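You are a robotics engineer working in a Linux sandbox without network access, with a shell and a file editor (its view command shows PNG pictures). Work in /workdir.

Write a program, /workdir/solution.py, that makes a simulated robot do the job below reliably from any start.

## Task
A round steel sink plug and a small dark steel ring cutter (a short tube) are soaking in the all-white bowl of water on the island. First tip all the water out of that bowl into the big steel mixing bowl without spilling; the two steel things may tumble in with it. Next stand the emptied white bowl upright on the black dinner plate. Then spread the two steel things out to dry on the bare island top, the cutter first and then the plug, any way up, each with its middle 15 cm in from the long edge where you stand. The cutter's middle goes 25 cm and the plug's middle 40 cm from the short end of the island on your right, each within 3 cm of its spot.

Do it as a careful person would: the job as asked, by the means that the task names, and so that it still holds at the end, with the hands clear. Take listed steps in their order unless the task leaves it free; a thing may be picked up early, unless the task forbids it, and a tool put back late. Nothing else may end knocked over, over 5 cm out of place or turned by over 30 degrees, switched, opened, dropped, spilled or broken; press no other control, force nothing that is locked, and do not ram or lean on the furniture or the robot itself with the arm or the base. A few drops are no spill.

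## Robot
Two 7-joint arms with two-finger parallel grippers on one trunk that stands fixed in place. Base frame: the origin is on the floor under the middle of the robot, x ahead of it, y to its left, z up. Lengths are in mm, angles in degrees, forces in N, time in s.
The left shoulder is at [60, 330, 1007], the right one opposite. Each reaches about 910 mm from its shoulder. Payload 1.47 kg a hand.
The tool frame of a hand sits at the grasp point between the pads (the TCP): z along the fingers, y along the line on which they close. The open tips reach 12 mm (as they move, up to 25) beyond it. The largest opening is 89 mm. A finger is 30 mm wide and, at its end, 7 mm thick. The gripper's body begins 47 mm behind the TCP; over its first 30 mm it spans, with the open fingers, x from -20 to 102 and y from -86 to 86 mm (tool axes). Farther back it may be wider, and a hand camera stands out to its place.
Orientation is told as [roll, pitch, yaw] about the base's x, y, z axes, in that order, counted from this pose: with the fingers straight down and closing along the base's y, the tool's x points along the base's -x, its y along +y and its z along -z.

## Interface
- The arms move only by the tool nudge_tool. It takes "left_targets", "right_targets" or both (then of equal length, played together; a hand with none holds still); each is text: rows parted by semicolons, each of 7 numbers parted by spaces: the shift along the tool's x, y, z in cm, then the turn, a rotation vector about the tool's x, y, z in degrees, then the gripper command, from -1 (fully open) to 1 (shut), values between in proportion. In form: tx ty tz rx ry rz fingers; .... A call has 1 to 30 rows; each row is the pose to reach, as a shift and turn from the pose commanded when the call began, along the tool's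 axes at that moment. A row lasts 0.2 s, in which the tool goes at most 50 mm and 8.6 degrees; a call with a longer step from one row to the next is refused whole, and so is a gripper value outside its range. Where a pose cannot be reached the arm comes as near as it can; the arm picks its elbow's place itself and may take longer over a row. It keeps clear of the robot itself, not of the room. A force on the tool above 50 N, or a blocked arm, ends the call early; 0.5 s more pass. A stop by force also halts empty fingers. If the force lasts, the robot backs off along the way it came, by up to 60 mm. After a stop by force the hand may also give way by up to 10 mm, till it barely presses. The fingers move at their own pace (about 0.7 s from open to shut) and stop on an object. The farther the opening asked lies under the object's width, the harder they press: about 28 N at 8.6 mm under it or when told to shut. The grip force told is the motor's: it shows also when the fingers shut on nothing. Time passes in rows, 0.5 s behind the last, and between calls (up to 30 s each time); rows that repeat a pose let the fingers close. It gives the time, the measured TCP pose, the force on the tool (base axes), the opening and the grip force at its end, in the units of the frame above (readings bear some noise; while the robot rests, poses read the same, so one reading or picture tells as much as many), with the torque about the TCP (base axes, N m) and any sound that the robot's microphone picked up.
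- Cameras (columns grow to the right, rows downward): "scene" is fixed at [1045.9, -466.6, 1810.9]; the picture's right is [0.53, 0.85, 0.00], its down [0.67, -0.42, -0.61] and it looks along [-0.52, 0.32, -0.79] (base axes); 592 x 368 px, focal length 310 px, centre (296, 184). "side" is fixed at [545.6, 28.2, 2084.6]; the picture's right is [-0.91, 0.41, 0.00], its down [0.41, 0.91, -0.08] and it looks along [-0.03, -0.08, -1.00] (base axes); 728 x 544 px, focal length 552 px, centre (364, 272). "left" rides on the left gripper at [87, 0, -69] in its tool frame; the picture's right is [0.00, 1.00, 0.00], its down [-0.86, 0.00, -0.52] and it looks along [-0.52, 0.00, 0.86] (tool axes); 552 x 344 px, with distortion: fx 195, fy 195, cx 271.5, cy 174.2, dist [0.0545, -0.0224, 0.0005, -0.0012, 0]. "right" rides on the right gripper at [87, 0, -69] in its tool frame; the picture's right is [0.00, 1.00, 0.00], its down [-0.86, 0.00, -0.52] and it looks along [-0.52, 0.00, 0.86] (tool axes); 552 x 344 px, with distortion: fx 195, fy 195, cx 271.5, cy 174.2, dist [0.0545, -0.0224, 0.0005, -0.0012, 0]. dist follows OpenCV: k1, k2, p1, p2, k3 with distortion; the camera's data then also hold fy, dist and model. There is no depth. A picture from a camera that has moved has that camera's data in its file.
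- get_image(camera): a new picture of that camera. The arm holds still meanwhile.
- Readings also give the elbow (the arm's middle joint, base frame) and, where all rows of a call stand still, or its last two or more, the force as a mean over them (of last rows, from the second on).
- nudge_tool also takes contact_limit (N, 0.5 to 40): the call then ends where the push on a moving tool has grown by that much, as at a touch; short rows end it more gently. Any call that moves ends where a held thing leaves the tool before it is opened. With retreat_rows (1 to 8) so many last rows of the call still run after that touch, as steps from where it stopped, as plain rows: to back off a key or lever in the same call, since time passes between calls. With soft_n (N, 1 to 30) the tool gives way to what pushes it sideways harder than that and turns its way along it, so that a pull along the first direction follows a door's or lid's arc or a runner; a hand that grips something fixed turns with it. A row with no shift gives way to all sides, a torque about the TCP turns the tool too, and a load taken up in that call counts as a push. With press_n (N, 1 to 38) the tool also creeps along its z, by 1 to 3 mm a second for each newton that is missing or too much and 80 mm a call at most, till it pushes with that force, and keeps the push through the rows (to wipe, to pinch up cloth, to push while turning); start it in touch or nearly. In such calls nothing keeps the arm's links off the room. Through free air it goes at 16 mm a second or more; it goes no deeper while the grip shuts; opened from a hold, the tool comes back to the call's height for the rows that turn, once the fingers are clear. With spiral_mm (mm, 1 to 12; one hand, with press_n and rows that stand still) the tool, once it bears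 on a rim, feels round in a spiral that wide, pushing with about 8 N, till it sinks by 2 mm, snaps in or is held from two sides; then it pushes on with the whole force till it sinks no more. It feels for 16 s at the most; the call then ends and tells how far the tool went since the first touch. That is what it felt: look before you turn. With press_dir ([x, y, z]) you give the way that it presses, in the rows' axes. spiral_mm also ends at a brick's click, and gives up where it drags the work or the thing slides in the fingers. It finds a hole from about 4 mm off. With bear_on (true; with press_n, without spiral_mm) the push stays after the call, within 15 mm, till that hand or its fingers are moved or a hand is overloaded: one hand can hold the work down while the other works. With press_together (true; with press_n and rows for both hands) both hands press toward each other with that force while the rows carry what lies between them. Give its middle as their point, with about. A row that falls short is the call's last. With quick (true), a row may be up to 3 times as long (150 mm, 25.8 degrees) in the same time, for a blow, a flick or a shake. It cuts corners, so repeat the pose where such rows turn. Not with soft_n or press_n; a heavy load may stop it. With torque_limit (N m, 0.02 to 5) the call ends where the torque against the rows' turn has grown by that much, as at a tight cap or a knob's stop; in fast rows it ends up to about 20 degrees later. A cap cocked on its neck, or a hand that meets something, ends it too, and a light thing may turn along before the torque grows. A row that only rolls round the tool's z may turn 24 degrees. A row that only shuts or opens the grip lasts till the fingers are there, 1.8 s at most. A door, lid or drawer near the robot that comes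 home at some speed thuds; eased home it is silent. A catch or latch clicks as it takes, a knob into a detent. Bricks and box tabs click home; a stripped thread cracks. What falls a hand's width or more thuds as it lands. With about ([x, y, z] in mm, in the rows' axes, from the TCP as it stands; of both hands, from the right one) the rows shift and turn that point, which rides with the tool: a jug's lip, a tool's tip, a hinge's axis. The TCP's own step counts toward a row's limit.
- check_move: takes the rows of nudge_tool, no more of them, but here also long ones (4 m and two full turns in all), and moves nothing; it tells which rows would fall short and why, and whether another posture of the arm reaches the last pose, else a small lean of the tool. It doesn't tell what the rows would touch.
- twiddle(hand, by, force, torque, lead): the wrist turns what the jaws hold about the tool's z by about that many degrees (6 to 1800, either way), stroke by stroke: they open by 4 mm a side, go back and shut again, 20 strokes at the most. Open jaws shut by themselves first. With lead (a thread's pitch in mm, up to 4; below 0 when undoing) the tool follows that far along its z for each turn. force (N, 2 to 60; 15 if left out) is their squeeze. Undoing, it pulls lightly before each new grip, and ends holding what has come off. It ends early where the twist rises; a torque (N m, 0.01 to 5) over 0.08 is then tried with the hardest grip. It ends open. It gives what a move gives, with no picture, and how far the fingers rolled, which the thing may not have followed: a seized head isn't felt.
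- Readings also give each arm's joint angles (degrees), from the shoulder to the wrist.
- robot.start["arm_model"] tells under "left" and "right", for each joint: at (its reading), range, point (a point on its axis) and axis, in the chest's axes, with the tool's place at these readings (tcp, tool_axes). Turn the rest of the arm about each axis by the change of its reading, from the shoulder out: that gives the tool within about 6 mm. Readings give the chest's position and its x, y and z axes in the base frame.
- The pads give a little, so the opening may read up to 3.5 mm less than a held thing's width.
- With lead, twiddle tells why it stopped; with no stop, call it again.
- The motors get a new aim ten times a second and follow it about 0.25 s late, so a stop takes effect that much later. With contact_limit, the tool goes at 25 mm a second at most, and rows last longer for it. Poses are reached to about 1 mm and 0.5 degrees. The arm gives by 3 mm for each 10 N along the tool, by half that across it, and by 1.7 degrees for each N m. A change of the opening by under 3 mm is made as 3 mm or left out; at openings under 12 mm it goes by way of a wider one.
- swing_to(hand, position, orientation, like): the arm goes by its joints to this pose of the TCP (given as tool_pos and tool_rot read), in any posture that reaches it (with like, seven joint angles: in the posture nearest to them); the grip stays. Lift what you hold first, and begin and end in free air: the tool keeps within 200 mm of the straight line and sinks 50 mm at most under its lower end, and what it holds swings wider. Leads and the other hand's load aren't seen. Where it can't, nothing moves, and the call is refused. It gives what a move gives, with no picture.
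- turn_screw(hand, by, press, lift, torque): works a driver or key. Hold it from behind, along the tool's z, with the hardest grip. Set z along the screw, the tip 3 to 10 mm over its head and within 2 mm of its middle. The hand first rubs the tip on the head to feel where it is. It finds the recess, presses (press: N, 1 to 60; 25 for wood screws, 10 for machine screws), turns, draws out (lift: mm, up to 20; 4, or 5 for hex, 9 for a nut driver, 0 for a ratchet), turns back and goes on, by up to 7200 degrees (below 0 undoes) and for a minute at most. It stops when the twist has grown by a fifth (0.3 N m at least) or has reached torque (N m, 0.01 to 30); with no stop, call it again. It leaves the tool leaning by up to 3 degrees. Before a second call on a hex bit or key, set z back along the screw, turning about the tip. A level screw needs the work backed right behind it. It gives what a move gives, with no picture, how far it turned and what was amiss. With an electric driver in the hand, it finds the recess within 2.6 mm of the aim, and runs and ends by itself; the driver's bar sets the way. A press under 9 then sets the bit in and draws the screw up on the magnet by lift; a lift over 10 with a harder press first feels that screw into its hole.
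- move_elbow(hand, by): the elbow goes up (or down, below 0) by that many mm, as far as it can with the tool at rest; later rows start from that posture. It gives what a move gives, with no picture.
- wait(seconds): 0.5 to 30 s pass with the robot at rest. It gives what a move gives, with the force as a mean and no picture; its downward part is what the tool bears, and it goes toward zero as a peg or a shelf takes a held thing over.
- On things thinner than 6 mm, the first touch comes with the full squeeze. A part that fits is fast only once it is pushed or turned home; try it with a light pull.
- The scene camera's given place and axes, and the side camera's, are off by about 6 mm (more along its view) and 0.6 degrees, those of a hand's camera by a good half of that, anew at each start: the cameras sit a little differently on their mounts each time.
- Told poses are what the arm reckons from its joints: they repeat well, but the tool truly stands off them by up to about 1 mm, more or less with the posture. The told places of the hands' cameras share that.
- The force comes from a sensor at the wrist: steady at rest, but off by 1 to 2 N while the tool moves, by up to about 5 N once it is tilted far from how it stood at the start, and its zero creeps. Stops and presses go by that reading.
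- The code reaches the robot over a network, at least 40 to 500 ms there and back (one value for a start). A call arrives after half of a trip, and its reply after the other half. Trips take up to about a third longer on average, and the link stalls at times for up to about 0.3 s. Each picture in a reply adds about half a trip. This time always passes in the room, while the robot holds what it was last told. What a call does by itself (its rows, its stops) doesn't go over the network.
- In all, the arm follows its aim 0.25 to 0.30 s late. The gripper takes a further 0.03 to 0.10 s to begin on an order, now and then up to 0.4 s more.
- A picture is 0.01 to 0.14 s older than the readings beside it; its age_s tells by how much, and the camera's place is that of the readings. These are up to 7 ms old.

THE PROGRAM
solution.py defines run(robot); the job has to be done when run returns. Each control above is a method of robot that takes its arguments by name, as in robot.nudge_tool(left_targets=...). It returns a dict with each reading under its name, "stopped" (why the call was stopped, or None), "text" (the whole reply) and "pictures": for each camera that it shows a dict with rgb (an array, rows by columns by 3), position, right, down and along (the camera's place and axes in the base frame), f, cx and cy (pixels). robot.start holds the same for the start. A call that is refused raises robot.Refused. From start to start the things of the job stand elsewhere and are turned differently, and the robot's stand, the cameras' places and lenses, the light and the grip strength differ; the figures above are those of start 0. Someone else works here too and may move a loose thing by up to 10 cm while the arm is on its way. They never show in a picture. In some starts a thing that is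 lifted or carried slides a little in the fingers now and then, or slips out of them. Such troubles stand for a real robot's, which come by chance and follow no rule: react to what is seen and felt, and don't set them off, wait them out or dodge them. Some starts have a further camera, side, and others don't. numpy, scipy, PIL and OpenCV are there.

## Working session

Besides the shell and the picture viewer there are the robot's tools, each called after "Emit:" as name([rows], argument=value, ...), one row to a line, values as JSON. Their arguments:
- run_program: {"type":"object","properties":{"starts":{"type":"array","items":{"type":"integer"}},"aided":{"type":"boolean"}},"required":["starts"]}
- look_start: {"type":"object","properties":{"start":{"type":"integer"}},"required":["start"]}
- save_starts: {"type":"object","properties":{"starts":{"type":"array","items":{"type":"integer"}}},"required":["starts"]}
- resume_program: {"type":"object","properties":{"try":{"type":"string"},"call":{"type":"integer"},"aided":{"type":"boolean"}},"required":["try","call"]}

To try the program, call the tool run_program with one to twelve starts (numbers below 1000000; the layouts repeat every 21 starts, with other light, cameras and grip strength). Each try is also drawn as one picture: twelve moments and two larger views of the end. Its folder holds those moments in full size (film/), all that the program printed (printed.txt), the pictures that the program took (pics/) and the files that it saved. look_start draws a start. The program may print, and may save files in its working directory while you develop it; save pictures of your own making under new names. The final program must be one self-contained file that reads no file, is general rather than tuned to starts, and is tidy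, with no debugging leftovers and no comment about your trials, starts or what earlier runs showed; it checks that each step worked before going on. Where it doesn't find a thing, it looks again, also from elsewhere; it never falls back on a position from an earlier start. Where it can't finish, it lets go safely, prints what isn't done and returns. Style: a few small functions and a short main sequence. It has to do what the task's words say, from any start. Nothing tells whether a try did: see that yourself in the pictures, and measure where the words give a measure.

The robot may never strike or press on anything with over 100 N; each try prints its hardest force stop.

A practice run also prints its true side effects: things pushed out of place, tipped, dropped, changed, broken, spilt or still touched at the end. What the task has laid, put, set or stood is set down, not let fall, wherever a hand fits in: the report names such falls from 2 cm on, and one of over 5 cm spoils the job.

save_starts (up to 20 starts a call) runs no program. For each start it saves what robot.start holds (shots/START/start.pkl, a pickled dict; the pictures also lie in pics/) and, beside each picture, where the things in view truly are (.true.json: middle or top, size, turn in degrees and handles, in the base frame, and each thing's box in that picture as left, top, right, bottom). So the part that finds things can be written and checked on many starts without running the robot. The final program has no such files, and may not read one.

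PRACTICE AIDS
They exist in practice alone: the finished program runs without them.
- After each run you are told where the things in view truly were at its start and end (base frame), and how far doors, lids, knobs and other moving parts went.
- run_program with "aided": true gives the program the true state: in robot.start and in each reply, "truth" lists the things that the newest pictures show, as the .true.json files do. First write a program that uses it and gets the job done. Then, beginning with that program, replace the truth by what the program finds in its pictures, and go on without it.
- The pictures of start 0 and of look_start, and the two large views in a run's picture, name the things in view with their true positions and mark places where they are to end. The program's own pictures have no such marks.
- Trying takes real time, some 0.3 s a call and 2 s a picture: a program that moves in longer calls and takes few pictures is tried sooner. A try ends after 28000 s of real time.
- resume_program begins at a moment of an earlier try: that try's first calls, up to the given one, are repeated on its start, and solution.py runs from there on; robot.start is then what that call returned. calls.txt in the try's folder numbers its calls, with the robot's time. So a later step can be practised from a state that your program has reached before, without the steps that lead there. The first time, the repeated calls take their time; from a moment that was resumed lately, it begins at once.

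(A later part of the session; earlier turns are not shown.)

```bash
cd /workdir && cat vision.py find.py
```

```text
# ---------------------------------------------------------------- fitting outlines to pictures

class View:
    """A picture with its camera, its thinned edges and its tones (brightness and warmth)."""

    def __init__(self, picture, shift=0.0):
        self.cam, self.eye = picture, picture["position"] + shift
        self.axes = np.column_stack([picture[k] for k in ("right", "down", "along")])
        rgb = picture["rgb"].astype(np.float32) + 5
        grey = cv2.resize(np.sqrt(rgb.mean(2)), None, fx=2, fy=2, interpolation=cv2.INTER_CUBIC)
        gx, gy = (cv2.Sobel(cv2.GaussianBlur(grey, (0, 0), 1.6), cv2.CV_32F, *d) for d in ((1, 0), (0, 1)))
        ridge = cv2.Canny((100 * gx).astype(np.int16), (100 * gy).astype(np.int16), 10, 10, L2gradient=True) > 0
        size = np.hypot(gx, gy) + 1e-6
        self.edges = np.dstack([gx * gx - gy * gy, 2 * gx * gy]) * (ridge / (size ** 2 + 0.64))[..., None]
        matt = cv2.morphologyEx(cv2.GaussianBlur(rgb.mean(2), (0, 0), 0.6), cv2.MORPH_OPEN,
                                cv2.getStructuringElement(cv2.MORPH_ELLIPSE, (7, 7)))
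        self.tones = np.log(np.dstack([matt, rgb[..., 0] / rgb[..., 2]]))
        self.blurred = {}

    def project(self, points):
        local = (points - self.eye) @ self.axes
        xy = local[..., :2] / np.maximum(local[..., 2:], 1e-3)
        r2 = np.minimum((xy ** 2).sum(-1, keepdims=True), 2.5)
        k1, k2 = self.cam.get("dist", (0, 0))[:2]
        return xy * (1 + r2 * (k1 + r2 * k2)) * self.cam["f"] + (self.cam["cx"], self.cam["cy"])

    def sample(self, layer, at, blur):
        """Values of a blurred layer at picture points; NaN outside the picture."""
        if (layer, blur) not in self.blurred:
            self.blurred[layer, blur] = cv2.GaussianBlur(getattr(self, layer), (0, 0), blur)
        at = at.astype(np.float32)
        return cv2.remap(self.blurred[layer, blur], at[..., 0], at[..., 1], cv2.INTER_LINEAR, borderValue=[np.nan] * 4)

    def trace(self, points, tangents):
        at = self.project(points)
        return at, normed(self.project(points + tangents) - at)[..., ::-1] * (-1, 1)

    def beside(self, outline, blur):
        """The tones just outside and just inside an outline."""
        at, across = self.trace(*outline)
        return (self.sample("tones", at + across * side * (0.7 + blur), 0.6 * blur + 0.2) for side in (-1, 1))

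    def edginess(self, outline, blur):
        """Near 1 where a crisp edge runs all along the outline."""
        at, across = self.trace(*outline)
        e, c, s = np.nan_to_num(self.sample("edges", 2 * at + 0.5, 2 * blur)), across[..., 0], across[..., 1]
        return np.clip(5 * blur * (e[..., 0] * (c * c - s * s) + e[..., 1] * 2 * c * s), -0.3, 1).mean(-1)

    def darkness(self, outline, blur):
        """Near 1 where the inside of the outline is darker and warmer than its surroundings."""
        outside, inside = self.beside(outline, blur)
        return np.tanh(np.nan_to_num(outside - inside) @ (1.4, -10)).mean(-1)

    def tones_at(self, points):
        return self.sample("tones", self.project(points.reshape(1, -1, 3)), 1)[0]


def fit(views, measure, outline, guesses, spread, blurs=(3, 2, 1), keep=30):
    """Climb from the best guesses to where the outline suits the views best; gives that and its score."""
    def score(trials, blur):
        parts = np.array_split(trials, len(trials) // 4000 + 1)
        return np.concatenate([np.mean([measure(v, outline(g, v.eye), blur) for v in views], 0) for g in parts])

    best = guesses[np.argsort(-score(guesses, blurs[0]))[:keep]]
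    for blur in blurs:
        for shrink in (1, 0.7, 0.5, 0.3):
            trials = best[:, None] + RNG.normal(size=(len(best), 40, best.shape[1])) * spread * shrink * blur / 3
            trials[:, 0] = best
            scores = score(trials.reshape(-1, best.shape[1]), blur).reshape(len(best), -1)
            best = trials[np.arange(len(best)), scores.argmax(1)]
    return best[scores.max(1).argmax()], scores.max()


def grid(centre, reach, step):
    axis = np.arange(-reach, reach + 1, step)
    offsets = np.stack(np.meshgrid(axis, axis), -1).reshape(-1, 2)
    return np.asarray(centre)[:2] + offsets[np.hypot(*offsets.T) <= reach]


def ring(centres, axes, radius, count):
    """Points and tangents of circles."""
    a = normed(np.cross(axes, [0.6, 0.8, 0.001]))[..., None, :]
    b = np.cross(axes[..., None, :], a)
    t = np.linspace(0, 2 * np.pi, count, endpoint=False)[:, None]
    points = centres[..., None, :] + radius * (a * np.cos(t) + b * np.sin(t))
    return points, np.broadcast_to(b * np.cos(t) - a * np.sin(t), points.shape)


def stroke(starts, ways, spans):
    """Points and tangents of straight lines."""
    points = starts[:, None] + ways[:, None] * spans[:, None]
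    return points, np.broadcast_to(ways[:, None], points.shape)


def joined(*outlines):
    return tuple(np.concatenate(part, -2) for part in zip(*outlines))


def level_rings(*rings):
    """Outline of a round thing that stands level, from circles given as (radius, height)."""
    return lambda xy, eye: joined(*(ring(at_height(xy, z), UP, r, int(r / 3) + 8) for r, z in rings))


def tilted_rings(*rings):
    """Outline of a round thing (middle and axis), from circles given as (radius, offset, weight)."""
    return lambda g, eye: joined(*(ring(g[:, :3] + normed(g[:, 3:]) * h, normed(g[:, 3:]), r, n) for r, h, n in rings))


def cutter_outline(g, eye):
    centre, axis = g[:, None, :3], normed(g[:, None, 3:])
    side = normed(np.cross(axis, centre - eye))
    out = np.cross(axis, side) * np.sign((axis * (centre - eye)).sum(-1, keepdims=True))
    t = np.linspace(0.15, 0.85, 6)[:, None] * np.pi
    half = np.hstack([15 * axis + 10 * (side * np.cos(t) + out * np.sin(t)),
                      np.linspace(12, -12, 7)[:, None] * axis - 10 * side])
    way = np.hstack([out * np.cos(t) - side * np.sin(t), np.repeat(-axis, 7, 1)])
    return centre + np.hstack([half, -half]), np.hstack([way, -way])


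def corner_outline(g, eye):
    """The island's two edges from its near right corner (x, y, heading of the short edge)."""
    corner, spans = at_height(g, TOP), np.linspace(10, 600, 32)
    return joined(stroke(corner, -unit(g[:, 2]), -spans), stroke(corner, unit(g[:, 2] + 90), spans))


def mount_error(picture, p, R):
    """How far a hand's camera sits off its told place (tool axes), from where its open fingers show."""
    corners = np.array([[15.8, 52, -10.5], [15.8, 51.4, 9.3], [15.8, 44.5, 9.3], [-14.2, 44.5, 10.2], [-14.2, 44.6, -27.5]])
    points, tangents = (a.reshape(-1, 3) for a in stroke(corners[:-1], np.diff(corners, axis=0), np.linspace(0.15, 0.85, 6)))
    points, tangents = np.vstack([points, points * (1, -1, 1)]), normed(np.vstack([tangents, tangents * (1, -1, 1)]))
    shift, score = fit([View(picture)], View.edginess, lambda g, eye: (p + (points - g[:, None]) @ R.T, tangents @ R.T),
                       RNG.normal(size=(2000, 3)) * 4, 2, (2, 1, 0.7), 12)
    return shift if score > 0.4 else np.zeros(3)


# ---------------------------------------------------------------- finding things

WHITE_BOWL = level_rings((75.5, TOP + 69))
BOWL_ON_PLATE = level_rings((75.5, TOP + 75))
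MIXING_BOWL = level_rings((129.5, TOP + 125), (122.3, TOP + 123))
UPTURNED_BOWL = level_rings((128, TOP + 3), (55, TOP + 125))
PLATE = level_rings((134, TOP + 25), (82, TOP + 10))
PLUG_KNOB_UP = tilted_rings((34.3, 0, 32), (28, 3, 16), (9, 20, 12))
PLUG_KNOB_DOWN = tilted_rings((34, 0, 32), (27.7, 5, 16), (4.8, 6, 12))
SOLIDS = {"cutter": [(10, 0, 15)], "plug": [(34, 0, 4), (10, 12, 11)]}      # cylinders: radius, offset, half length
MIXING_WALL = (54, 66, 87, 100, 113, 121, 137, 138), TOP + np.array([4, 13, 36, 52, 85, 125, 125, 0])


def room_views(robot):
    return [View(robot.get_image(camera=c)["pictures"][c]) for c in ("scene", "side") if c in robot.start["pictures"]]


def aim(target, camera_heading, distance, lean=25.0):
    """The pose in which the hand's camera has the target in the middle of its picture."""
    R = attitude(camera_heading, lean)
    return target - R @ ((87, 0, -69) + distance * np.array([-0.52, 0, 0.86])), R


def look_lean(arm, place):
    return np.clip((apart(place, arm.shoulder) - 250) / 6, 8, 31)


def shade(views, outline, place):
    """A thing's brightness against the pictures' own, and the share of it that is coloured."""
    tones = np.vstack([v.tones_at(outline(place[None], v.eye)[0]) - np.median(v.tones, (0, 1)) for v in views])
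    return np.nanmedian(tones[:, 0]), np.mean(np.abs(tones[:, 1]) > 0.4)


def pick_out(views, outline, places, least, suits=lambda place: True):
    """The best place for an outline that also passes a test, with its score; None if there is none."""
    for _ in range(4):
        place, score = fit(views, View.edginess, outline, places, 4, (3, 2))
        if score < least:
            break
        if suits(place):
            return place, score
        places = places[apart(places, place) > 60]
    return None, 0


def spot_dishes(views):
    """Rough places of the white bowl, the plate and the mixing bowl, and whether that is upside down."""
    def all_white(place):
        bright, coloured = shade(views, level_rings((70, TOP + 60), (68, TOP + 45), (60, TOP + 30)), place)
        return bright > 0 and coloured < 0.06

    places = grid((500, 200), 750, 8)
    white, _ = pick_out(views, WHITE_BOWL, places, 0.4, all_white)
    plate, _ = pick_out(views, PLATE, places, 0.3, lambda p: shade(views, level_rings((105, TOP + 20)), p)[0] < -0.4)
    if white is None or plate is None:
        return None
    places = places[(apart(places, plate) > 220) & (apart(places, white) > 150)]
    (mixing, upright), (other, upturned) = (pick_out(views, o, places, 0.3) for o in (MIXING_BOWL, UPTURNED_BOWL))
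    if max(upright, upturned) > 0:
        return white, plate, mixing if upright > upturned else other, upright <= upturned


def survey(arm, views):
    for place in ((500, 100), (450, -100), (450, 450), None):
        dishes = spot_dishes(views)
        if dishes:
            return dishes
        if place:
            arm.hop(*aim(at_height(place, TOP), arm.bearing(np.array(place)), 480))
            views = [arm.view()] + room_views(arm.robot)
    raise Trouble("the bowls and the plate were not all found")


def locate(arm, outline, near, least):
    """Where a round thing stands now, up to 130 mm from where it was; the hand shifts if its view is poor."""
    for shift in ((0, 0, 0), (0, 0, 40), (-50, 0, 30)):
        if any(shift):
            arm.travel(arm.p + turn(UP, arm.bearing(arm.p)) @ shift, step=25)
        close = arm.view()
        rough, _ = fit([close] + room_views(arm.robot), View.edginess, outline, grid(near, 130, 5), 3, (3, 2))
        place, score = fit([close], View.edginess, outline, grid(rough, 16, 2), 1, (2, 1))
        if score >= least:
            return place
    raise Trouble(f"lost sight of the dish that stood at {np.round(near)}")


def find_corner(views, bare, guesses):
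    """The island's near right corner: where the tone of the top, as it is around a given place, ends."""
    tops = {v: np.nanmedian(v.tones_at(ring(at_height(bare, TOP), UP, 130, 48)[0]), 0) for v in views}

    def border(view, outline, blur):
        outside, inside = (np.exp(-np.linalg.norm((tones - tops[view]) / (0.5, 0.1), axis=-1))
                           for tones in view.beside(outline, blur))
        return np.nan_to_num(inside - outside).mean(-1)

    return fit(views, border, corner_outline, guesses, (8, 8, 1), (6, 4, 2, 1))


def drying_spots(arm, views, bare):
    """The spots for the cutter and the plug, once two looks agree on the island's corner."""
    def spot(corner, along):
        return at_height(corner, TOP) + 150 * unit(corner[2]) + along * unit(corner[2] + 90)

    guesses = np.array([[*xy, a] for a in np.arange(-60, 61, 4.0) for xy in grid((350, -350), 480, 20)])
    corner, _ = find_corner(views, bare, guesses)
    for along, swing in ((330, -25), (400, 0), (300, -45), (360, 15)):
        target = (spot(corner, along) + at_height(bare, TOP)) / 2
        arm.hop(*aim(target, arm.bearing(target) + swing, 430, 28))
        before, (corner, score) = corner, find_corner([arm.view()], bare, guesses)
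        if score > 0.12 and apart(corner, before) < 35 and abs(corner[2] - before[2]) < 3:
            return spot(corner, 250), spot(corner, 400)
    raise Trouble("the island's corner was not found")


def ground(points, mixing):
    """Height of the mixing bowl's inside, or of the island, under points."""
    return np.interp(apart(points, mixing) + 2, *MIXING_WALL)


def distance(points, name, g):
    """How far points are from the cutter or the plug."""
    along = (points - g[:3]) @ g[3:]
    radial = np.linalg.norm(points - g[:3] - along[..., None] * g[3:], axis=-1)
    return np.min([np.maximum(radial - r, np.abs(along - h) - half) for r, h, half in SOLIDS[name]], 0)


def spot_steel(views, place, reach, mixing):
    """Cutter and plug near a place, as far as they show: middle (of the plug's disc) and axis (toward its knob)."""
    def search(measure, outline, low, high, up):
        xy = place[:2] + grid((0, 0), reach, reach / 80)
        guesses = np.hstack([at_height(xy, ground(xy, mixing) + RNG.uniform(low, high, len(xy))),
                             normed(RNG.normal(size=(len(xy), 3)) + up * UP)])
        g, score = fit(views, measure, outline, guesses[free(guesses[:, :3], 10)],
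                       (2.5, 2.5, 3, 0.15, 0.15, 0.15), (4, 3, 2, 1))
        g[2] = max(g[2], ground(g, mixing) + low)
        return score * free(g[:3], 4), np.append(g[:3], normed(g[3:]))

    def free(points, margin):
        return distance(points, "plug", seen["plug"]) > margin if seen else np.isfinite(points[..., 0])

    seen = {}
    score, plug = max(search(View.edginess, PLUG_KNOB_UP, 3, 30, 2),
                      search(View.edginess, PLUG_KNOB_DOWN, 15, 35, -2), key=lambda result: result[0])
    if score > 0.48:
        seen["plug"] = plug
    score, cutter = search(View.darkness, cutter_outline, 9, 20, 0)
    if score > 0.5:
        seen["cutter"] = cutter
    return seen


def inspect(arm, place, mixing, reach=65):
    """Look at a place from three sides, close up."""
    way = arm.bearing(place)
    p, R = aim(at_height(place, TOP + 10), way, 215, min(look_lean(arm, place), 25))
    arm.hop(p - 20 * unit(way), R, CRUISE - 20)
    views = [arm.view()]
    for side in (90, -90):
        arm.travel(p + 42 * unit(way + side))
        views.append(arm.view())
    return spot_steel(views, place, reach, mixing)


def watch_mixing_bowl(arm, near):
    arm.hop(*aim(at_height(near, TOP), arm.bearing(near), 310, min(look_lean(arm, near), 25)))
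    return locate(arm, MIXING_BOWL, near, 0.35)
```

```bash
cd /workdir && cat task.py dev.py lg.py mk.sh t3.py t14.py
```

```text
# ---------------------------------------------------------------- the white bowl

# the pouring lip's path: tilt, distance past the mixing bowl's middle, height over the island
LIP_PATH = np.array([[0, 55, 225], [15, 65, 130], [30, 55, 90], [45, 40, 65], [60, 15, 52], [75, -10, 45],
                     [90, -32, 45], [105, -38, 47], [120, -45, 65]])


def bowl_pose(foot, way, tilt=0.0, pivot=(0, 0, 0)):
    """The hand's pose on the white bowl, which faces `way` from the hand and is tipped about a point of its own."""
    tip = turn(UP, way) @ turn((0, 1, 0), tilt)
    return foot + turn(UP, way) @ pivot + tip @ np.subtract((-66.5, 0, 50), pivot), tip @ attitude(-90, 23, 0)


def take_bowl(arm, place, outline=WHITE_BOWL, floor=TOP):
    """Pinch the white bowl's near wall and lift it; gives the place where it stood."""
    for _ in range(5):
        arm.opening = 32
        p, R = bowl_pose(at_height(place, floor), arm.bearing(place))
        arm.hop(p - 90 * R[:, 2], R, CRUISE if apart(arm.p, p) > 150 else 0)
        before, place = place, locate(arm, outline, place, 0.45)
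        if apart(before, place) > 25:
            continue
        p, R = bowl_pose(at_height(place, floor), arm.bearing(place))
        arm.travel(p - 60 * R[:, 2], R)
        if arm.go(p, step=8, contact_limit=5) and 8 < arm.grip(0) < 20:
            arm.travel(p + 25 * UP, step=8)
            if arm.holds():
                return place
        arm.grip(32)
        arm.travel(arm.p - 80 * arm.R[:, 2])
    raise Trouble("the white bowl could not be taken")


def bowl_is_empty(arm):
    """Whether the inside of the held bowl shows white all over."""
    p, R = bowl_pose(np.zeros(3), 0.0)
    inside = np.vstack([ring(z * UP, UP, r, 40)[0] for r, z in ((15, 9), (30, 12), (45, 22), (55, 34), (63, 48))])
    bright = arm.view().tones_at(arm.p + (inside[inside[:, 0] > 10] - p) @ R @ arm.R.T)[:, 0]
    return np.mean(bright < np.nanmedian(bright) - 0.6) < 0.03


def pour(arm, mixing):
    """Tip the held bowl out low inside the mixing bowl; gives that bowl's place."""
    def pose(tilt, rise=0.0):
        past, height = (np.interp(tilt, LIP_PATH[:, 0], LIP_PATH[:, k]) for k in (1, 2))
        way = arm.bearing(mixing) + 90
        return bowl_pose(at_height(mixing, TOP + height + rise - 68) + (past - 75) * unit(way), way, tilt, (75, 0, 68))

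    arm.rise(pose(0)[0][2], 25)
    for _ in range(3):
        arm.travel(*pose(0), step=30)
        before, mixing = mixing, locate(arm, MIXING_BOWL, mixing, 0.13)
        if apart(before, mixing) < 25:
            break
    for last in (112, 120, 120):
        arm.travel(*pose(0), step=20)
        tipped = arm.holds() and arm.play([pose(tilt) for tilt in [*np.arange(2, last, 2.0)] + [last] * 8])
        arm.rise(pose(last, 110)[0][2], 20)
        empty = tipped and arm.holds() and bowl_is_empty(arm)
        arm.travel(*pose(0), step=30)
        if empty:
            return mixing
    raise Trouble("the white bowl did not come empty")


def set_bowl_down(arm, place, floor):
    """Stand the held bowl at a place. At the end of the arm's reach its near edge goes down first."""
    way, beyond = arm.bearing(place), max(0, apart(place, arm.shoulder) - 818)
    tilt = np.clip((beyond - 10) / 5.3, 0, 11)
    foot = at_height(place, floor) - (beyond - 5.3 * tilt) * unit(way)
    p, R = bowl_pose(foot, way, -tilt, (-33, 0, 0))
    arm.travel(p + 25 * UP, R, step=25)
    lower(arm, p[2] - 10)
    arm.grip(22)
    arm.grip(32)
    arm.travel(arm.p - 80 * arm.R[:, 2], step=15)


def stand_on_plate(arm, plate):
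    for _ in range(3):
        for _ in range(3):
            way = arm.bearing(plate)
            arm.travel(*bowl_pose(at_height(plate, TOP + 140) - 110 * unit(way), way), step=30)
            before, plate = plate, locate(arm, PLATE, plate, 0.13)
            if apart(before, plate) < 40:
                break
        if not arm.holds():
            break
        set_bowl_down(arm, plate, TOP + 6)
        bowl = locate(arm, BOWL_ON_PLATE, plate, 0.45)
        if apart(bowl, plate) < 45:
            return
        take_bowl(arm, bowl, BOWL_ON_PLATE, TOP + 6)
    raise Trouble("the white bowl is not on the plate")


def lower(arm, lowest):
    """Go straight down till something touches."""
    arm.go(at_height(arm.p, lowest), step=3, contact_limit=3)


# ---------------------------------------------------------------- the cutter and the plug

def middle(name, g):
    return g[:3] + (9.5 if name == "plug" else 0) * g[3:]


def tip_reach(opening):
    return np.sqrt(55 ** 2 - (opening / 2 - 9) ** 2) - 30


def hand_points(opening):
    """Points on the fingers, the gripper's body and its camera, in tool axes."""
    finger = [(x, opening / 2 + out, tip_reach(opening) - back) for x in np.linspace(-15, 15, 5)
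              for out, back in ((0, 0), (7, 0), (0, 8), (7, 8), (0, 16), (9, 20), (24, 38), (46, 58))]
    half = np.array(finger + [(-42, 62, -90), (42, 62, -90), (108, 28, -42), (108, 28, -95), (70, 28, -42)])
    return np.vstack([half, half * (1, -1, 1)])


def way_out(R):
    """The way nearest to straight up that lies in the plane of the pads."""
    return normed(UP - R[:, 1] * R[2, 1])


def random_grasp(name, g):
    """A grasp: pose, the width held, and how well the pads cover the thing."""
    camera, axis = RNG.uniform(0, 360), g[3:]
    R = attitude(camera, RNG.uniform(0, 35), camera + RNG.uniform(-70, 70))
    if name == "cutter" and abs(R[:, 1] @ axis) > 0.7:
        centre, width, y = g[:3], 30, axis * np.sign(R[:, 1] @ axis)
    else:
        centre, width = (g[:3], 20) if name == "cutter" else (g[:3] + 18 * axis, 19) if axis[2] > 0 else (g[:3], 68)
        y = normed(R[:, 1] - axis * (R[:, 1] @ axis))
    z = normed(R[:, 2] - y * (R[:, 2] @ y))
    R = np.column_stack([np.cross(y, z), y, z])
    aside, deep = RNG.uniform(-9, 9), RNG.uniform(-5 if width == 30 else 1, 11)
    return centre + R @ (aside, 0, deep - tip_reach(width)), R, width, 0.4 * deep - 0.15 * abs(aside)


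def level_lean(name, g, R):
    """The hand's lean that sets a thing down level from this grasp."""
    down = R.T @ (-UP if name == "cutter" else -g[3:] * np.sign(g[5]))
    return np.degrees(np.arctan2(-down[0], down[2]))


def leans_at(arm, spot):
    """The least and the most that the hand may lean when it sets something down at a spot."""
    return np.clip((apart(spot, arm.shoulder) - 600) / 5, 0, 30), 35


def plan_grasp(arm, name, seen, mixing, leans):
    """The grasp that keeps the hand clearest of the bowl and the other thing; None if all are blocked."""
    g, options = seen[name], []
    for _ in range(3000):
        p, R, width, cover = random_grasp(name, g)
        if R[2, 2] > -0.72 or not 35 < arm.roll(p, R) < 325 or not 170 < apart(p - 247 * R[:, 2], arm.shoulder) < 650:
            continue
        points = p + np.vstack([hand_points(width + 16), hand_points(width)]) @ R.T
        room = [np.min(points[:, 2] - ground(points, mixing)) + 1]
        room += [distance(np.vstack([points, points + 14 * way_out(R)]), other, seen[other]).min()
                 for other in seen if other != name]
        if width == 19:
            room.append(np.min((points - g[:3]) @ g[3:]) - 4)
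        level = level_lean(name, g, R)
        if min(room) > 0:
            options.append((min(*room, 4) + cover - 0.06 * abs(level - np.clip(level, *leans)) + 6 * -R[2, 2], p, R, width))
    for _, p, R, width in sorted(options, key=lambda option: -option[0])[:10]:
        if arm.reaches((at_height(p, CRUISE), R), (p, R)):
            return p, R, width


def covered(seen):
    """Whether the plug lies in the way of lifting the cutter."""
    g = seen["cutter"]
    above = g[:3] + np.linspace(-14, 14, 5)[:, None, None] * g[3:] + np.arange(12, 45, 4)[:, None] * UP
    return "plug" in seen and distance(above, "plug", seen["plug"]).min() < 6


def pick(arm, p, R, width):
    """Close on a thing and lift it a little; whether it came along."""
    clear = p + 35 * way_out(R)
    arm.rise(CRUISE - 30)
    arm.opening = width + 16
    arm.travel(at_height(clear, CRUISE - 30), R)
    if arm.go(clear, step=20, contact_limit=5):
        if not arm.go(p, step=4, contact_limit=3):
            arm.go(arm.p + 2 * way_out(R))
        if np.linalg.norm(arm.p - p) < 9 and not width - 8 < arm.grip(0) < width + 14:
            arm.grip(width + 16)
        arm.go(clear, step=8)
    return arm.holds()


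def shift(arm, name, g, grasp, spot, camera_heading, leans):
    """Pick a thing and set it down at a spot; gives the place where to look for it."""
    p, R, _ = grasp
    if not pick(arm, *grasp):
        return g[:2]
    lay = attitude(camera_heading, np.clip(level_lean(name, g, R), *leans))
    above = at_height(spot - lay @ R.T @ (middle(name, g) - p), TOP + 72)
    arm.rise(CRUISE, 25)
    if not arm.holds():
        return g[:2]
    arm.hop(above, lay, step=30)
    if arm.holds():
        lower(arm, TOP + 15)
        arm.grip(arm.read("finger_gap") + 12)
        arm.travel(arm.p + 40 * UP, step=10)
    return spot[:2]


def move_plug_aside(arm, seen, mixing):
    """Lay the plug across the mixing bowl's floor from the cutter, with the hand's camera to the inside."""
    inward = heading(seen.get("cutter", seen["plug"])[:2] - mixing)
    grasp = plan_grasp(arm, "plug", seen, mixing, (8, 15))
    if grasp:
        shift(arm, "plug", seen["plug"], grasp, at_height(mixing, TOP) - 26 * unit(inward),
              inward + np.clip(wrap(arm.bearing(mixing) - inward), -55, 55), (8, 15))


def lay_out(arm, name, spot, mixing):
    """Bring a steel thing to its spot from wherever it is, till it is seen there; gives the mixing bowl's place."""
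    places, shifts, leans = [mixing], 0, leans_at(arm, spot)
    for _ in range(14):
        places = places or [mixing + (spot[:2] - mixing) * share for share in (1, 0.75, 0.5, 0)]
        place, arm.opening = places.pop(0), OPEN
        inside = apart(place, mixing) < 100
        if inside:
            arm.rise(CRUISE)
            place = mixing = watch_mixing_bowl(arm, mixing)
        seen = inspect(arm, place, mixing, 65 if inside else 110)
        if name in seen and apart(middle(name, seen[name]), spot) < 17:
            return mixing
        grasp = name in seen and not (name == "cutter" and covered(seen)) and plan_grasp(arm, name, seen, mixing, leans)
        if grasp:
            places = [shift(arm, name, seen[name], grasp, spot, arm.bearing(spot), leans)]
        elif name == "cutter" and inside and "plug" in seen and shifts < 4:
            move_plug_aside(arm, seen, mixing)
            places, shifts = [mixing], shifts + 1
        elif name in seen:
            places = [seen[name][:2]]
    raise Trouble(f"the {name} is not on its spot")


# ---------------------------------------------------------------- the job

def run(robot):
    arm, other = Arm(robot, "left"), Arm(robot, "right")
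    views = [arm.view(robot.start), other.view(robot.start)] + room_views(robot)
    other.swing([280, -520, 1276], attitude(230), [-40, -20, 0, 75, 0, 120, -90])
    arm.swing([450, 300, 1230], attitude(0, 25), [0, -25, 0, 110, 0, 70, 0])
    white, plate, mixing, upturned = survey(arm, views)
    if upturned:
        raise Trouble("upturned")
    mixing = watch_mixing_bowl(arm, mixing)
    bare = take_bowl(arm, white)
    mixing = pour(arm, mixing)
    stand_on_plate(arm, plate)
    cutter_spot, plug_spot = drying_spots(arm, views, bare)
    mixing = lay_out(arm, "cutter", cutter_spot, mixing)
    mixing = lay_out(arm, "plug", plug_spot, mixing)
    arm.travel(backed(arm.p, arm.R, CRUISE + 50))


import pickle,time,traceback
np.set_printoptions(suppress=True,linewidth=200,precision=2)
DATA=[]; STATE={'n':0,'truth':{},'clock':0}
def log(*a):
    with open('log.txt','a') as f: print('%3d %5.1f'%(STATE['n'],STATE['clock']),*a,file=f)
def short(x):
    if isinstance(x,np.ndarray): return str(x.round(2 if x.size==6 else 1)) if x.size<8 else 'R(y%.0f l%.0f)'%(yaw_and_lean(x)[0],np.linalg.norm(yaw_and_lean(x)[1])) if x.shape==(3,3) else '.'
    if isinstance(x,(tuple,list)): return '('+' '.join(short(i) for i in x)+')'
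    if isinstance(x,dict): return '{'+' '.join(k+':'+short(v) for k,v in x.items())+'}'
    if isinstance(x,(float,np.floating)): return '%.2f'%x
    if isinstance(x,(str,int,bool,np.bool_,type(None))): return str(x)
    return '.'
NAMES={'cereal bowl':'W','steel mixing bowl':'M','dinner plate':'P','dark steel cookie cutter':'C','plug':'G'}
def tr(): return ' '.join('%s%s/%d'%(NAMES[n],[int(v) for v in t['centre']],t['tilt']) for n,t in STATE['truth'].items())
class Spy:
    def __init__(s,r): s.r=r; s.start=r.start; s.Refused=r.Refused; s.note(r.start)
    def note(s,o):
        STATE['clock']=o.get('clock',STATE['clock'])
        for t in o.get('truth') or []:
            if t['name'] in NAMES and (t['name'] not in STATE['truth'] or np.linalg.norm(np.subtract(t['centre'],STATE['truth'][t['name']]['centre']))<350): STATE['truth'][t['name']]=t
    def __getattr__(s,name):
        def call(**k):
            o=getattr(s.r,name)(**k); STATE['n']+=1; s.note(o)
            if name=='check_move':
                if 'short' in o['text']: log('   check:',o['text'][:200].replace('\n',' '))
            elif name=='get_image': DATA.append(dict(n=STATE['n'],cam=k['camera'],pic=o['pictures'][k['camera']],truth=dict(STATE['truth'])))
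            else:
                extra={a[:60]:str(v)[:70] for a,v in o.items() if not a.startswith(('left_','right_','chest')) and a not in('text','truth','pictures','clock','stopped','arm_model')}
                h='right' if 'right_targets' in k or k.get('hand')=='right' else 'left'
                log('     ',np.round(o[h+'_tool_pos']).astype(int),'F',o[h+'_wrist_force'],'gap',o[h+'_finger_gap'],'q',np.round(o[h+'_joint angles']).astype(int).tolist(),extra or '',tr())
            return o
        return call
def spy(name,args=False):
    f=globals()[name]
    def g(*a,**k):
        if args: log('>',name,short(a),tr())
        o=f(*a,**k); log('<',name,short(o),'' if name=='fit' else tr()); return o
    globals()[name]=g
for n in('fit','locate','spot_dishes','shade','drying_spots','spot_steel','plan_grasp','covered','bowl_is_empty'): spy(n)
for n in('take_bowl','pour','set_bowl_down','pick','move_plug_aside','shift','lay_out'): spy(n,True)
for n in('right_mixing_bowl','let_go'):
    if n in globals(): spy(n,True)
_run=run
def run(robot):
    try: _run(Spy(robot))
    except Exception: log(traceback.format_exc()); print(traceback.format_exc()[-300:])
    finally:
        pickle.dump(DATA,open('data.pkl','wb')); log('END',tr())
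import sys,re
# usage: lg.py run from to [m: with moves] [f: with fits] [t: with truth]
run,a,b=sys.argv[1],int(sys.argv[2]),int(sys.argv[3]); o=sys.argv[4] if len(sys.argv)>4 else ''
last={}
for l in open(f'runs/{run}/log.txt'):
    m=re.match(r'\s*(\d+) +[\d.]+ (.*)',l)
    if not m:
        if 'Trouble' in l or 'Error' in l: print(l.strip())
        continue
    n,t=int(m[1]),m[2]
    tt=re.findall(r'([WMPCG])(\[[-\d, ]+\]/\d+)',t); t=re.sub(r'[WMPCG]\[[-\d, ]+\]/\d+ ?','',t)
    t=re.sub(r'\{?"(left|right) joints allow[^:]*: \'[^\']*\',? ?\}?','',t); t=re.sub(r"'stopped in row (\d+) \(left hand\)': ['\"]the force on the tool changed.*",r'TOUCH\1',t); t=re.sub(r' +',' ',t)
    if not a<=n<=b: continue
    if t.startswith(' [') and 'm' not in o and not re.search("'",t): continue
    if t.startswith('< fit') and 'f' not in o: continue
    if re.match(r'< (shade|release|shift|move_plug_aside|set_bowl_down|pour)|> (pick|release|pour|shift|move_plug|take_bowl)',t) and 'v' not in o: continue
    ch=[k+v.replace(' ','') for k,v in tt if last.get(k)!=v]; last.update(tt)
    print(n,t.strip()[:190],*ch)
cat motion.py vision.py find.py task.py $@ > solution.py
exec(open('motion.py').read()+open('vision.py').read())
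import pickle,json,glob,time,sys
def truth(s):
    T={}
    for f in glob.glob(f'shots/{s}/pics/*.true.json'):
        for t in json.load(open(f))['things']: T[t['name']]=t
    return T
def st(s): return pickle.load(open(f'shots/{s}/start.pkl','rb'))
def pose(last,h='left'): return np.array(last[h+'_tool_pos']),Rotation.from_euler('xyz',last[h+'_tool_rot'],degrees=True).as_matrix()@attitude(180)
def rundata(r):
    D={d['tag']:d for d in pickle.load(open(f'runs/{r}/data.pkl','rb'))}
    e=mount_error(D['start']['pic'],*pose(D['start']['last']))
    return D,(lambda tag:View(D[tag]['pic'],pose(D[tag]['last'])[1]@e)),(lambda tag:{t['name']:t for t in D[tag]['truth'] if np.array(t.get('centre',[0]))[0]<900}),e
RUNS=['007_start0']+['008_start%d'%s for s in (1,2,4,5,8,19,20)]
np.set_printoptions(suppress=True,linewidth=200)
exec(open('t3.py').read())
def true_corner(s):
    I=truth(s)['concrete island top']; return (np.array(I['top'])+unit(I['yaw'])*1090-unit(I['yaw']+90)*434)[:2],I['yaw']+90
def sviews(d,side=False): return [View(d['pictures'][h],pose(d,h)[1]@mount_error(d['pictures'][h],*pose(d,h))) for h in('left','right')]+[View(d['pictures'][c]) for c in ('scene','side')[:1+side]]
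def find_corner(V):
    G=np.array([[*xy,a] for a in np.arange(-60,61,3.) for xy in grid((350,-350),450,15)])
    return fit(V,View.contrast,corner_outline,G,(8,8,1),(5,3,2,1))
def white(V,xy,dz=0):
    pts=level_rings((70,960+dz),(68,945+dz),(60,930+dz))(xy[None],0)[0][0]
    out=[]
    for v in V:
        c=v.colours(pts); w=np.log(c[:,0]/c[:,2])-np.median(v.tones[...,1]); out.append((np.nanmedian(c)/np.median(v.rgb),np.nanmean(np.abs(w)>0.4)))
    return np.nanmean(out,0).round(2)
if __name__=='__main__':
  for s in range(int(sys.argv[1]),int(sys.argv[2])):
    d=st(s); T=truth(s); t0=time.time(); V=sviews(d)
    r,q=find_corner(V); c,a=true_corner(s); t1=time.time()
    G=grid([500,200],750,8); out=[]
    for k in range(3):
        b,qb=fit(V,View.edginess,level_rings((75.5,967)),G,4,(3,2)); G=G[np.linalg.norm(G-b,axis=1)>60]
        out.append('%d %.2f %s'%(np.linalg.norm(b-T['cereal bowl']['centre'][:2]),qb,white(V,b)))
    print(s,(r[:2]-c).round(),round(r[2]-a,1),round(q,2),round(t1-t0,1),out)
```

```bash
cd /workdir && ls runs runs/010_start4 runs/010_start4/pics | head -90; python3 lg.py 010_start4 40 85 f; echo ------; python3 lg.py 010_start12 45 85 f
```

```text
runs:
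003_start11
004_start13
005_start13
006_start0
006_start1
006_start12
006_start15
006_start2
006_start3
006_start5
006_start7
007_start0
008_start1
008_start12
008_start19
008_start2
008_start20
008_start4
008_start5
008_start8
009_start0
009_start4
010_start1
010_start12
010_start4
010_start5

runs/010_start4:
calls.txt
data.pkl
film
film.png
log.txt
pics
printed.txt
solution.py

runs/010_start4/pics:
000_left.json
000_left.png
000_right.json
000_right.png
000_scene.json
000_scene.png
000_side.json
000_side.png
001_scene.json
001_scene.png
002_side.json
002_side.png
009_left.json
009_left.png
010_scene.json
010_scene.png
011_side.json
011_side.png
018_left.json
018_left.png
019_scene.json
019_scene.png
020_side.json
020_side.png
034_left.json
034_left.png
035_scene.json
035_scene.png
036_side.json
036_side.png
046_left.json
046_left.png
053_left.json
053_left.png
054_scene.json
054_scene.png
055_side.json
055_side.png
064_left.json
064_left.png
065_scene.json
065_scene.png
066_side.json
066_side.png
072_left.json
072_left.png
076_left.json
076_left.png
082_left.json
082_left.png
083_scene.json
45 < fit ([782.7 -2.6] 0.64)
45 < fit ([783.3 4.5] 0.33)
45 < locate [783.3 4.5] W[465,391,1087]/4 M[464,406,962]/0 P[780,0,912]/0 C[562,47,1087]/1 G[467,443,931]/26
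45 > set_bowl_down (. [783.3 4.5] 906.00)
55 < fit ([791.6 2.7] 0.90)
55 < fit ([791.4 3.2] 0.79)
55 < locate [791.4 3.2]
55 < fit ([ 328.4 -366.6 -0. ] 0.25)
60 < fit ([ 284.5 -362. 0.3] 0.24)
63 < fit ([ 280.2 -361.6 0.3] 0.26)
63 < drying_spots ([ 429. -110.9 900. ] [428.3 39.1 900. ])
63 > lay_out (. cutter [ 429. -110.9 900. ] [462.6 403.9])
70 < fit ([462.2 404.6] 0.80)
70 < fit ([461.9 404.9] 0.72)
70 < locate [461.9 404.9]
81 < fit ([469.08 444.81 920.73 -0.5 -0.36 1.17] 0.61)
81 < fit ([468.76 444.88 920.9 0.41 0.28 -1.1 ] 0.45)
81 < fit ([448.58 440.82 914.15 0.06 0.16 1.09] 0.38)
81 < spot_steel {plug:[469.08 444.81 920.73 -0.38 -0.27 0.88]}
82 < plan_grasp ([456.2 436. 950.2] R(y-55 l28) 19)
------
46 < fit ([ 632.2 -251.4] 0.60)
46 < fit ([ 633.6 -249.3] 0.37)
46 < locate [ 633.6 -249.3] W[555,-177,1074]/2 M[342,276,962]/0 P[630,-250,912]/0 C[414,-204,1086]/2 G[412,-182,1078]/2
46 > set_bowl_down (. [ 633.6 -249.3] 906.00)
56 < fit ([ 635.1 -250.6] 0.85)
56 < fit ([ 635.9 -250.3] 0.78)
56 < locate [ 635.9 -250.3] W[800,-490,934]/0
56 < fit ([ 180.3 -613.9 -0.2] 0.12)
61 < fit ([567.2 25.5 -58. ] 0.12)
62 check: left hand would fall short: row 2 (row 2: the arm is stretched; short by 57.0 mm and 9.0 degrees; no clear posture reaches the last pose from here; it does with the tool turned by [6.
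62 Traceback (most recent call last):
raise Trouble(f"the hand cannot get to {np.round(p)}")
<run_path>.Trouble: the hand cannot get to [ 681.  -24. 1230.]
62 END W[635,-251,940]/0
```

```bash
cd /workdir && cat pics.py sheet.py; python3 - <<'E'
from PIL import Image
ims=[Image.open(f) for f in ['runs/010_start4/pics/072_left.png','runs/010_start4/pics/076_left.png','runs/010_start4/pics/000_right.png','runs/010_start4/pics/000_scene.png']]
import glob
f=sorted(glob.glob('runs/010_start12/pics/*left.png'))[-1]
ims+=[Image.open(f),Image.open('runs/010_start12/pics/000_scene.png')]
W=Image.new('RGB',(1200,1110))
for i,m in enumerate(ims): W.paste(m,((i%2)*600,(i//2)*370))
W.save('v/c1.png')
E
```

```text
import sys,glob,cv2,numpy as np
from sheet import sheet
# usage: pics.py out cols width files...
out,cols,w=sys.argv[1],int(sys.argv[2]),int(sys.argv[3])
ims=[]
for f in sys.argv[4:]:
    im=cv2.imread(f)[:,:,::-1].copy(); cv2.putText(im,f.split('/')[1][:14]+' '+f.split('/')[-1][:-4] if '/' in f else f,(3,14),0,0.5,(255,0,0),1); ims.append(im)
sheet(ims,cols,out,w)
import pickle,sys,numpy as np,cv2
def sheet(ims,cols,out,w=None):
    if w: ims=[cv2.resize(i,(w,int(i.shape[0]*w/i.shape[1])),interpolation=cv2.INTER_AREA if w<i.shape[1] else cv2.INTER_CUBIC) for i in ims]
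    H=max(i.shape[0] for i in ims);W=max(i.shape[1] for i in ims)
    rows=(len(ims)+cols-1)//cols
    S=np.zeros((rows*H,cols*W,3),np.uint8)
    for k,i in enumerate(ims): S[k//cols*H:k//cols*H+i.shape[0],k%cols*W:k%cols*W+i.shape[1]]=i
    cv2.imwrite(out,S[:,:,::-1])
if __name__=='__main__':
    cam=sys.argv[1]; ss=eval(sys.argv[2]); ims=[]
    for s in ss:
        im=pickle.load(open(f'shots/{s}/start.pkl','rb'))['pictures'][cam]['rgb'].copy()
        cv2.putText(im,str(s),(5,25),0,0.9,(255,0,0),2); ims.append(im)
    sheet(ims,int(sys.argv[3]),sys.argv[4],int(sys.argv[5]) if len(sys.argv)>5 else None)
```

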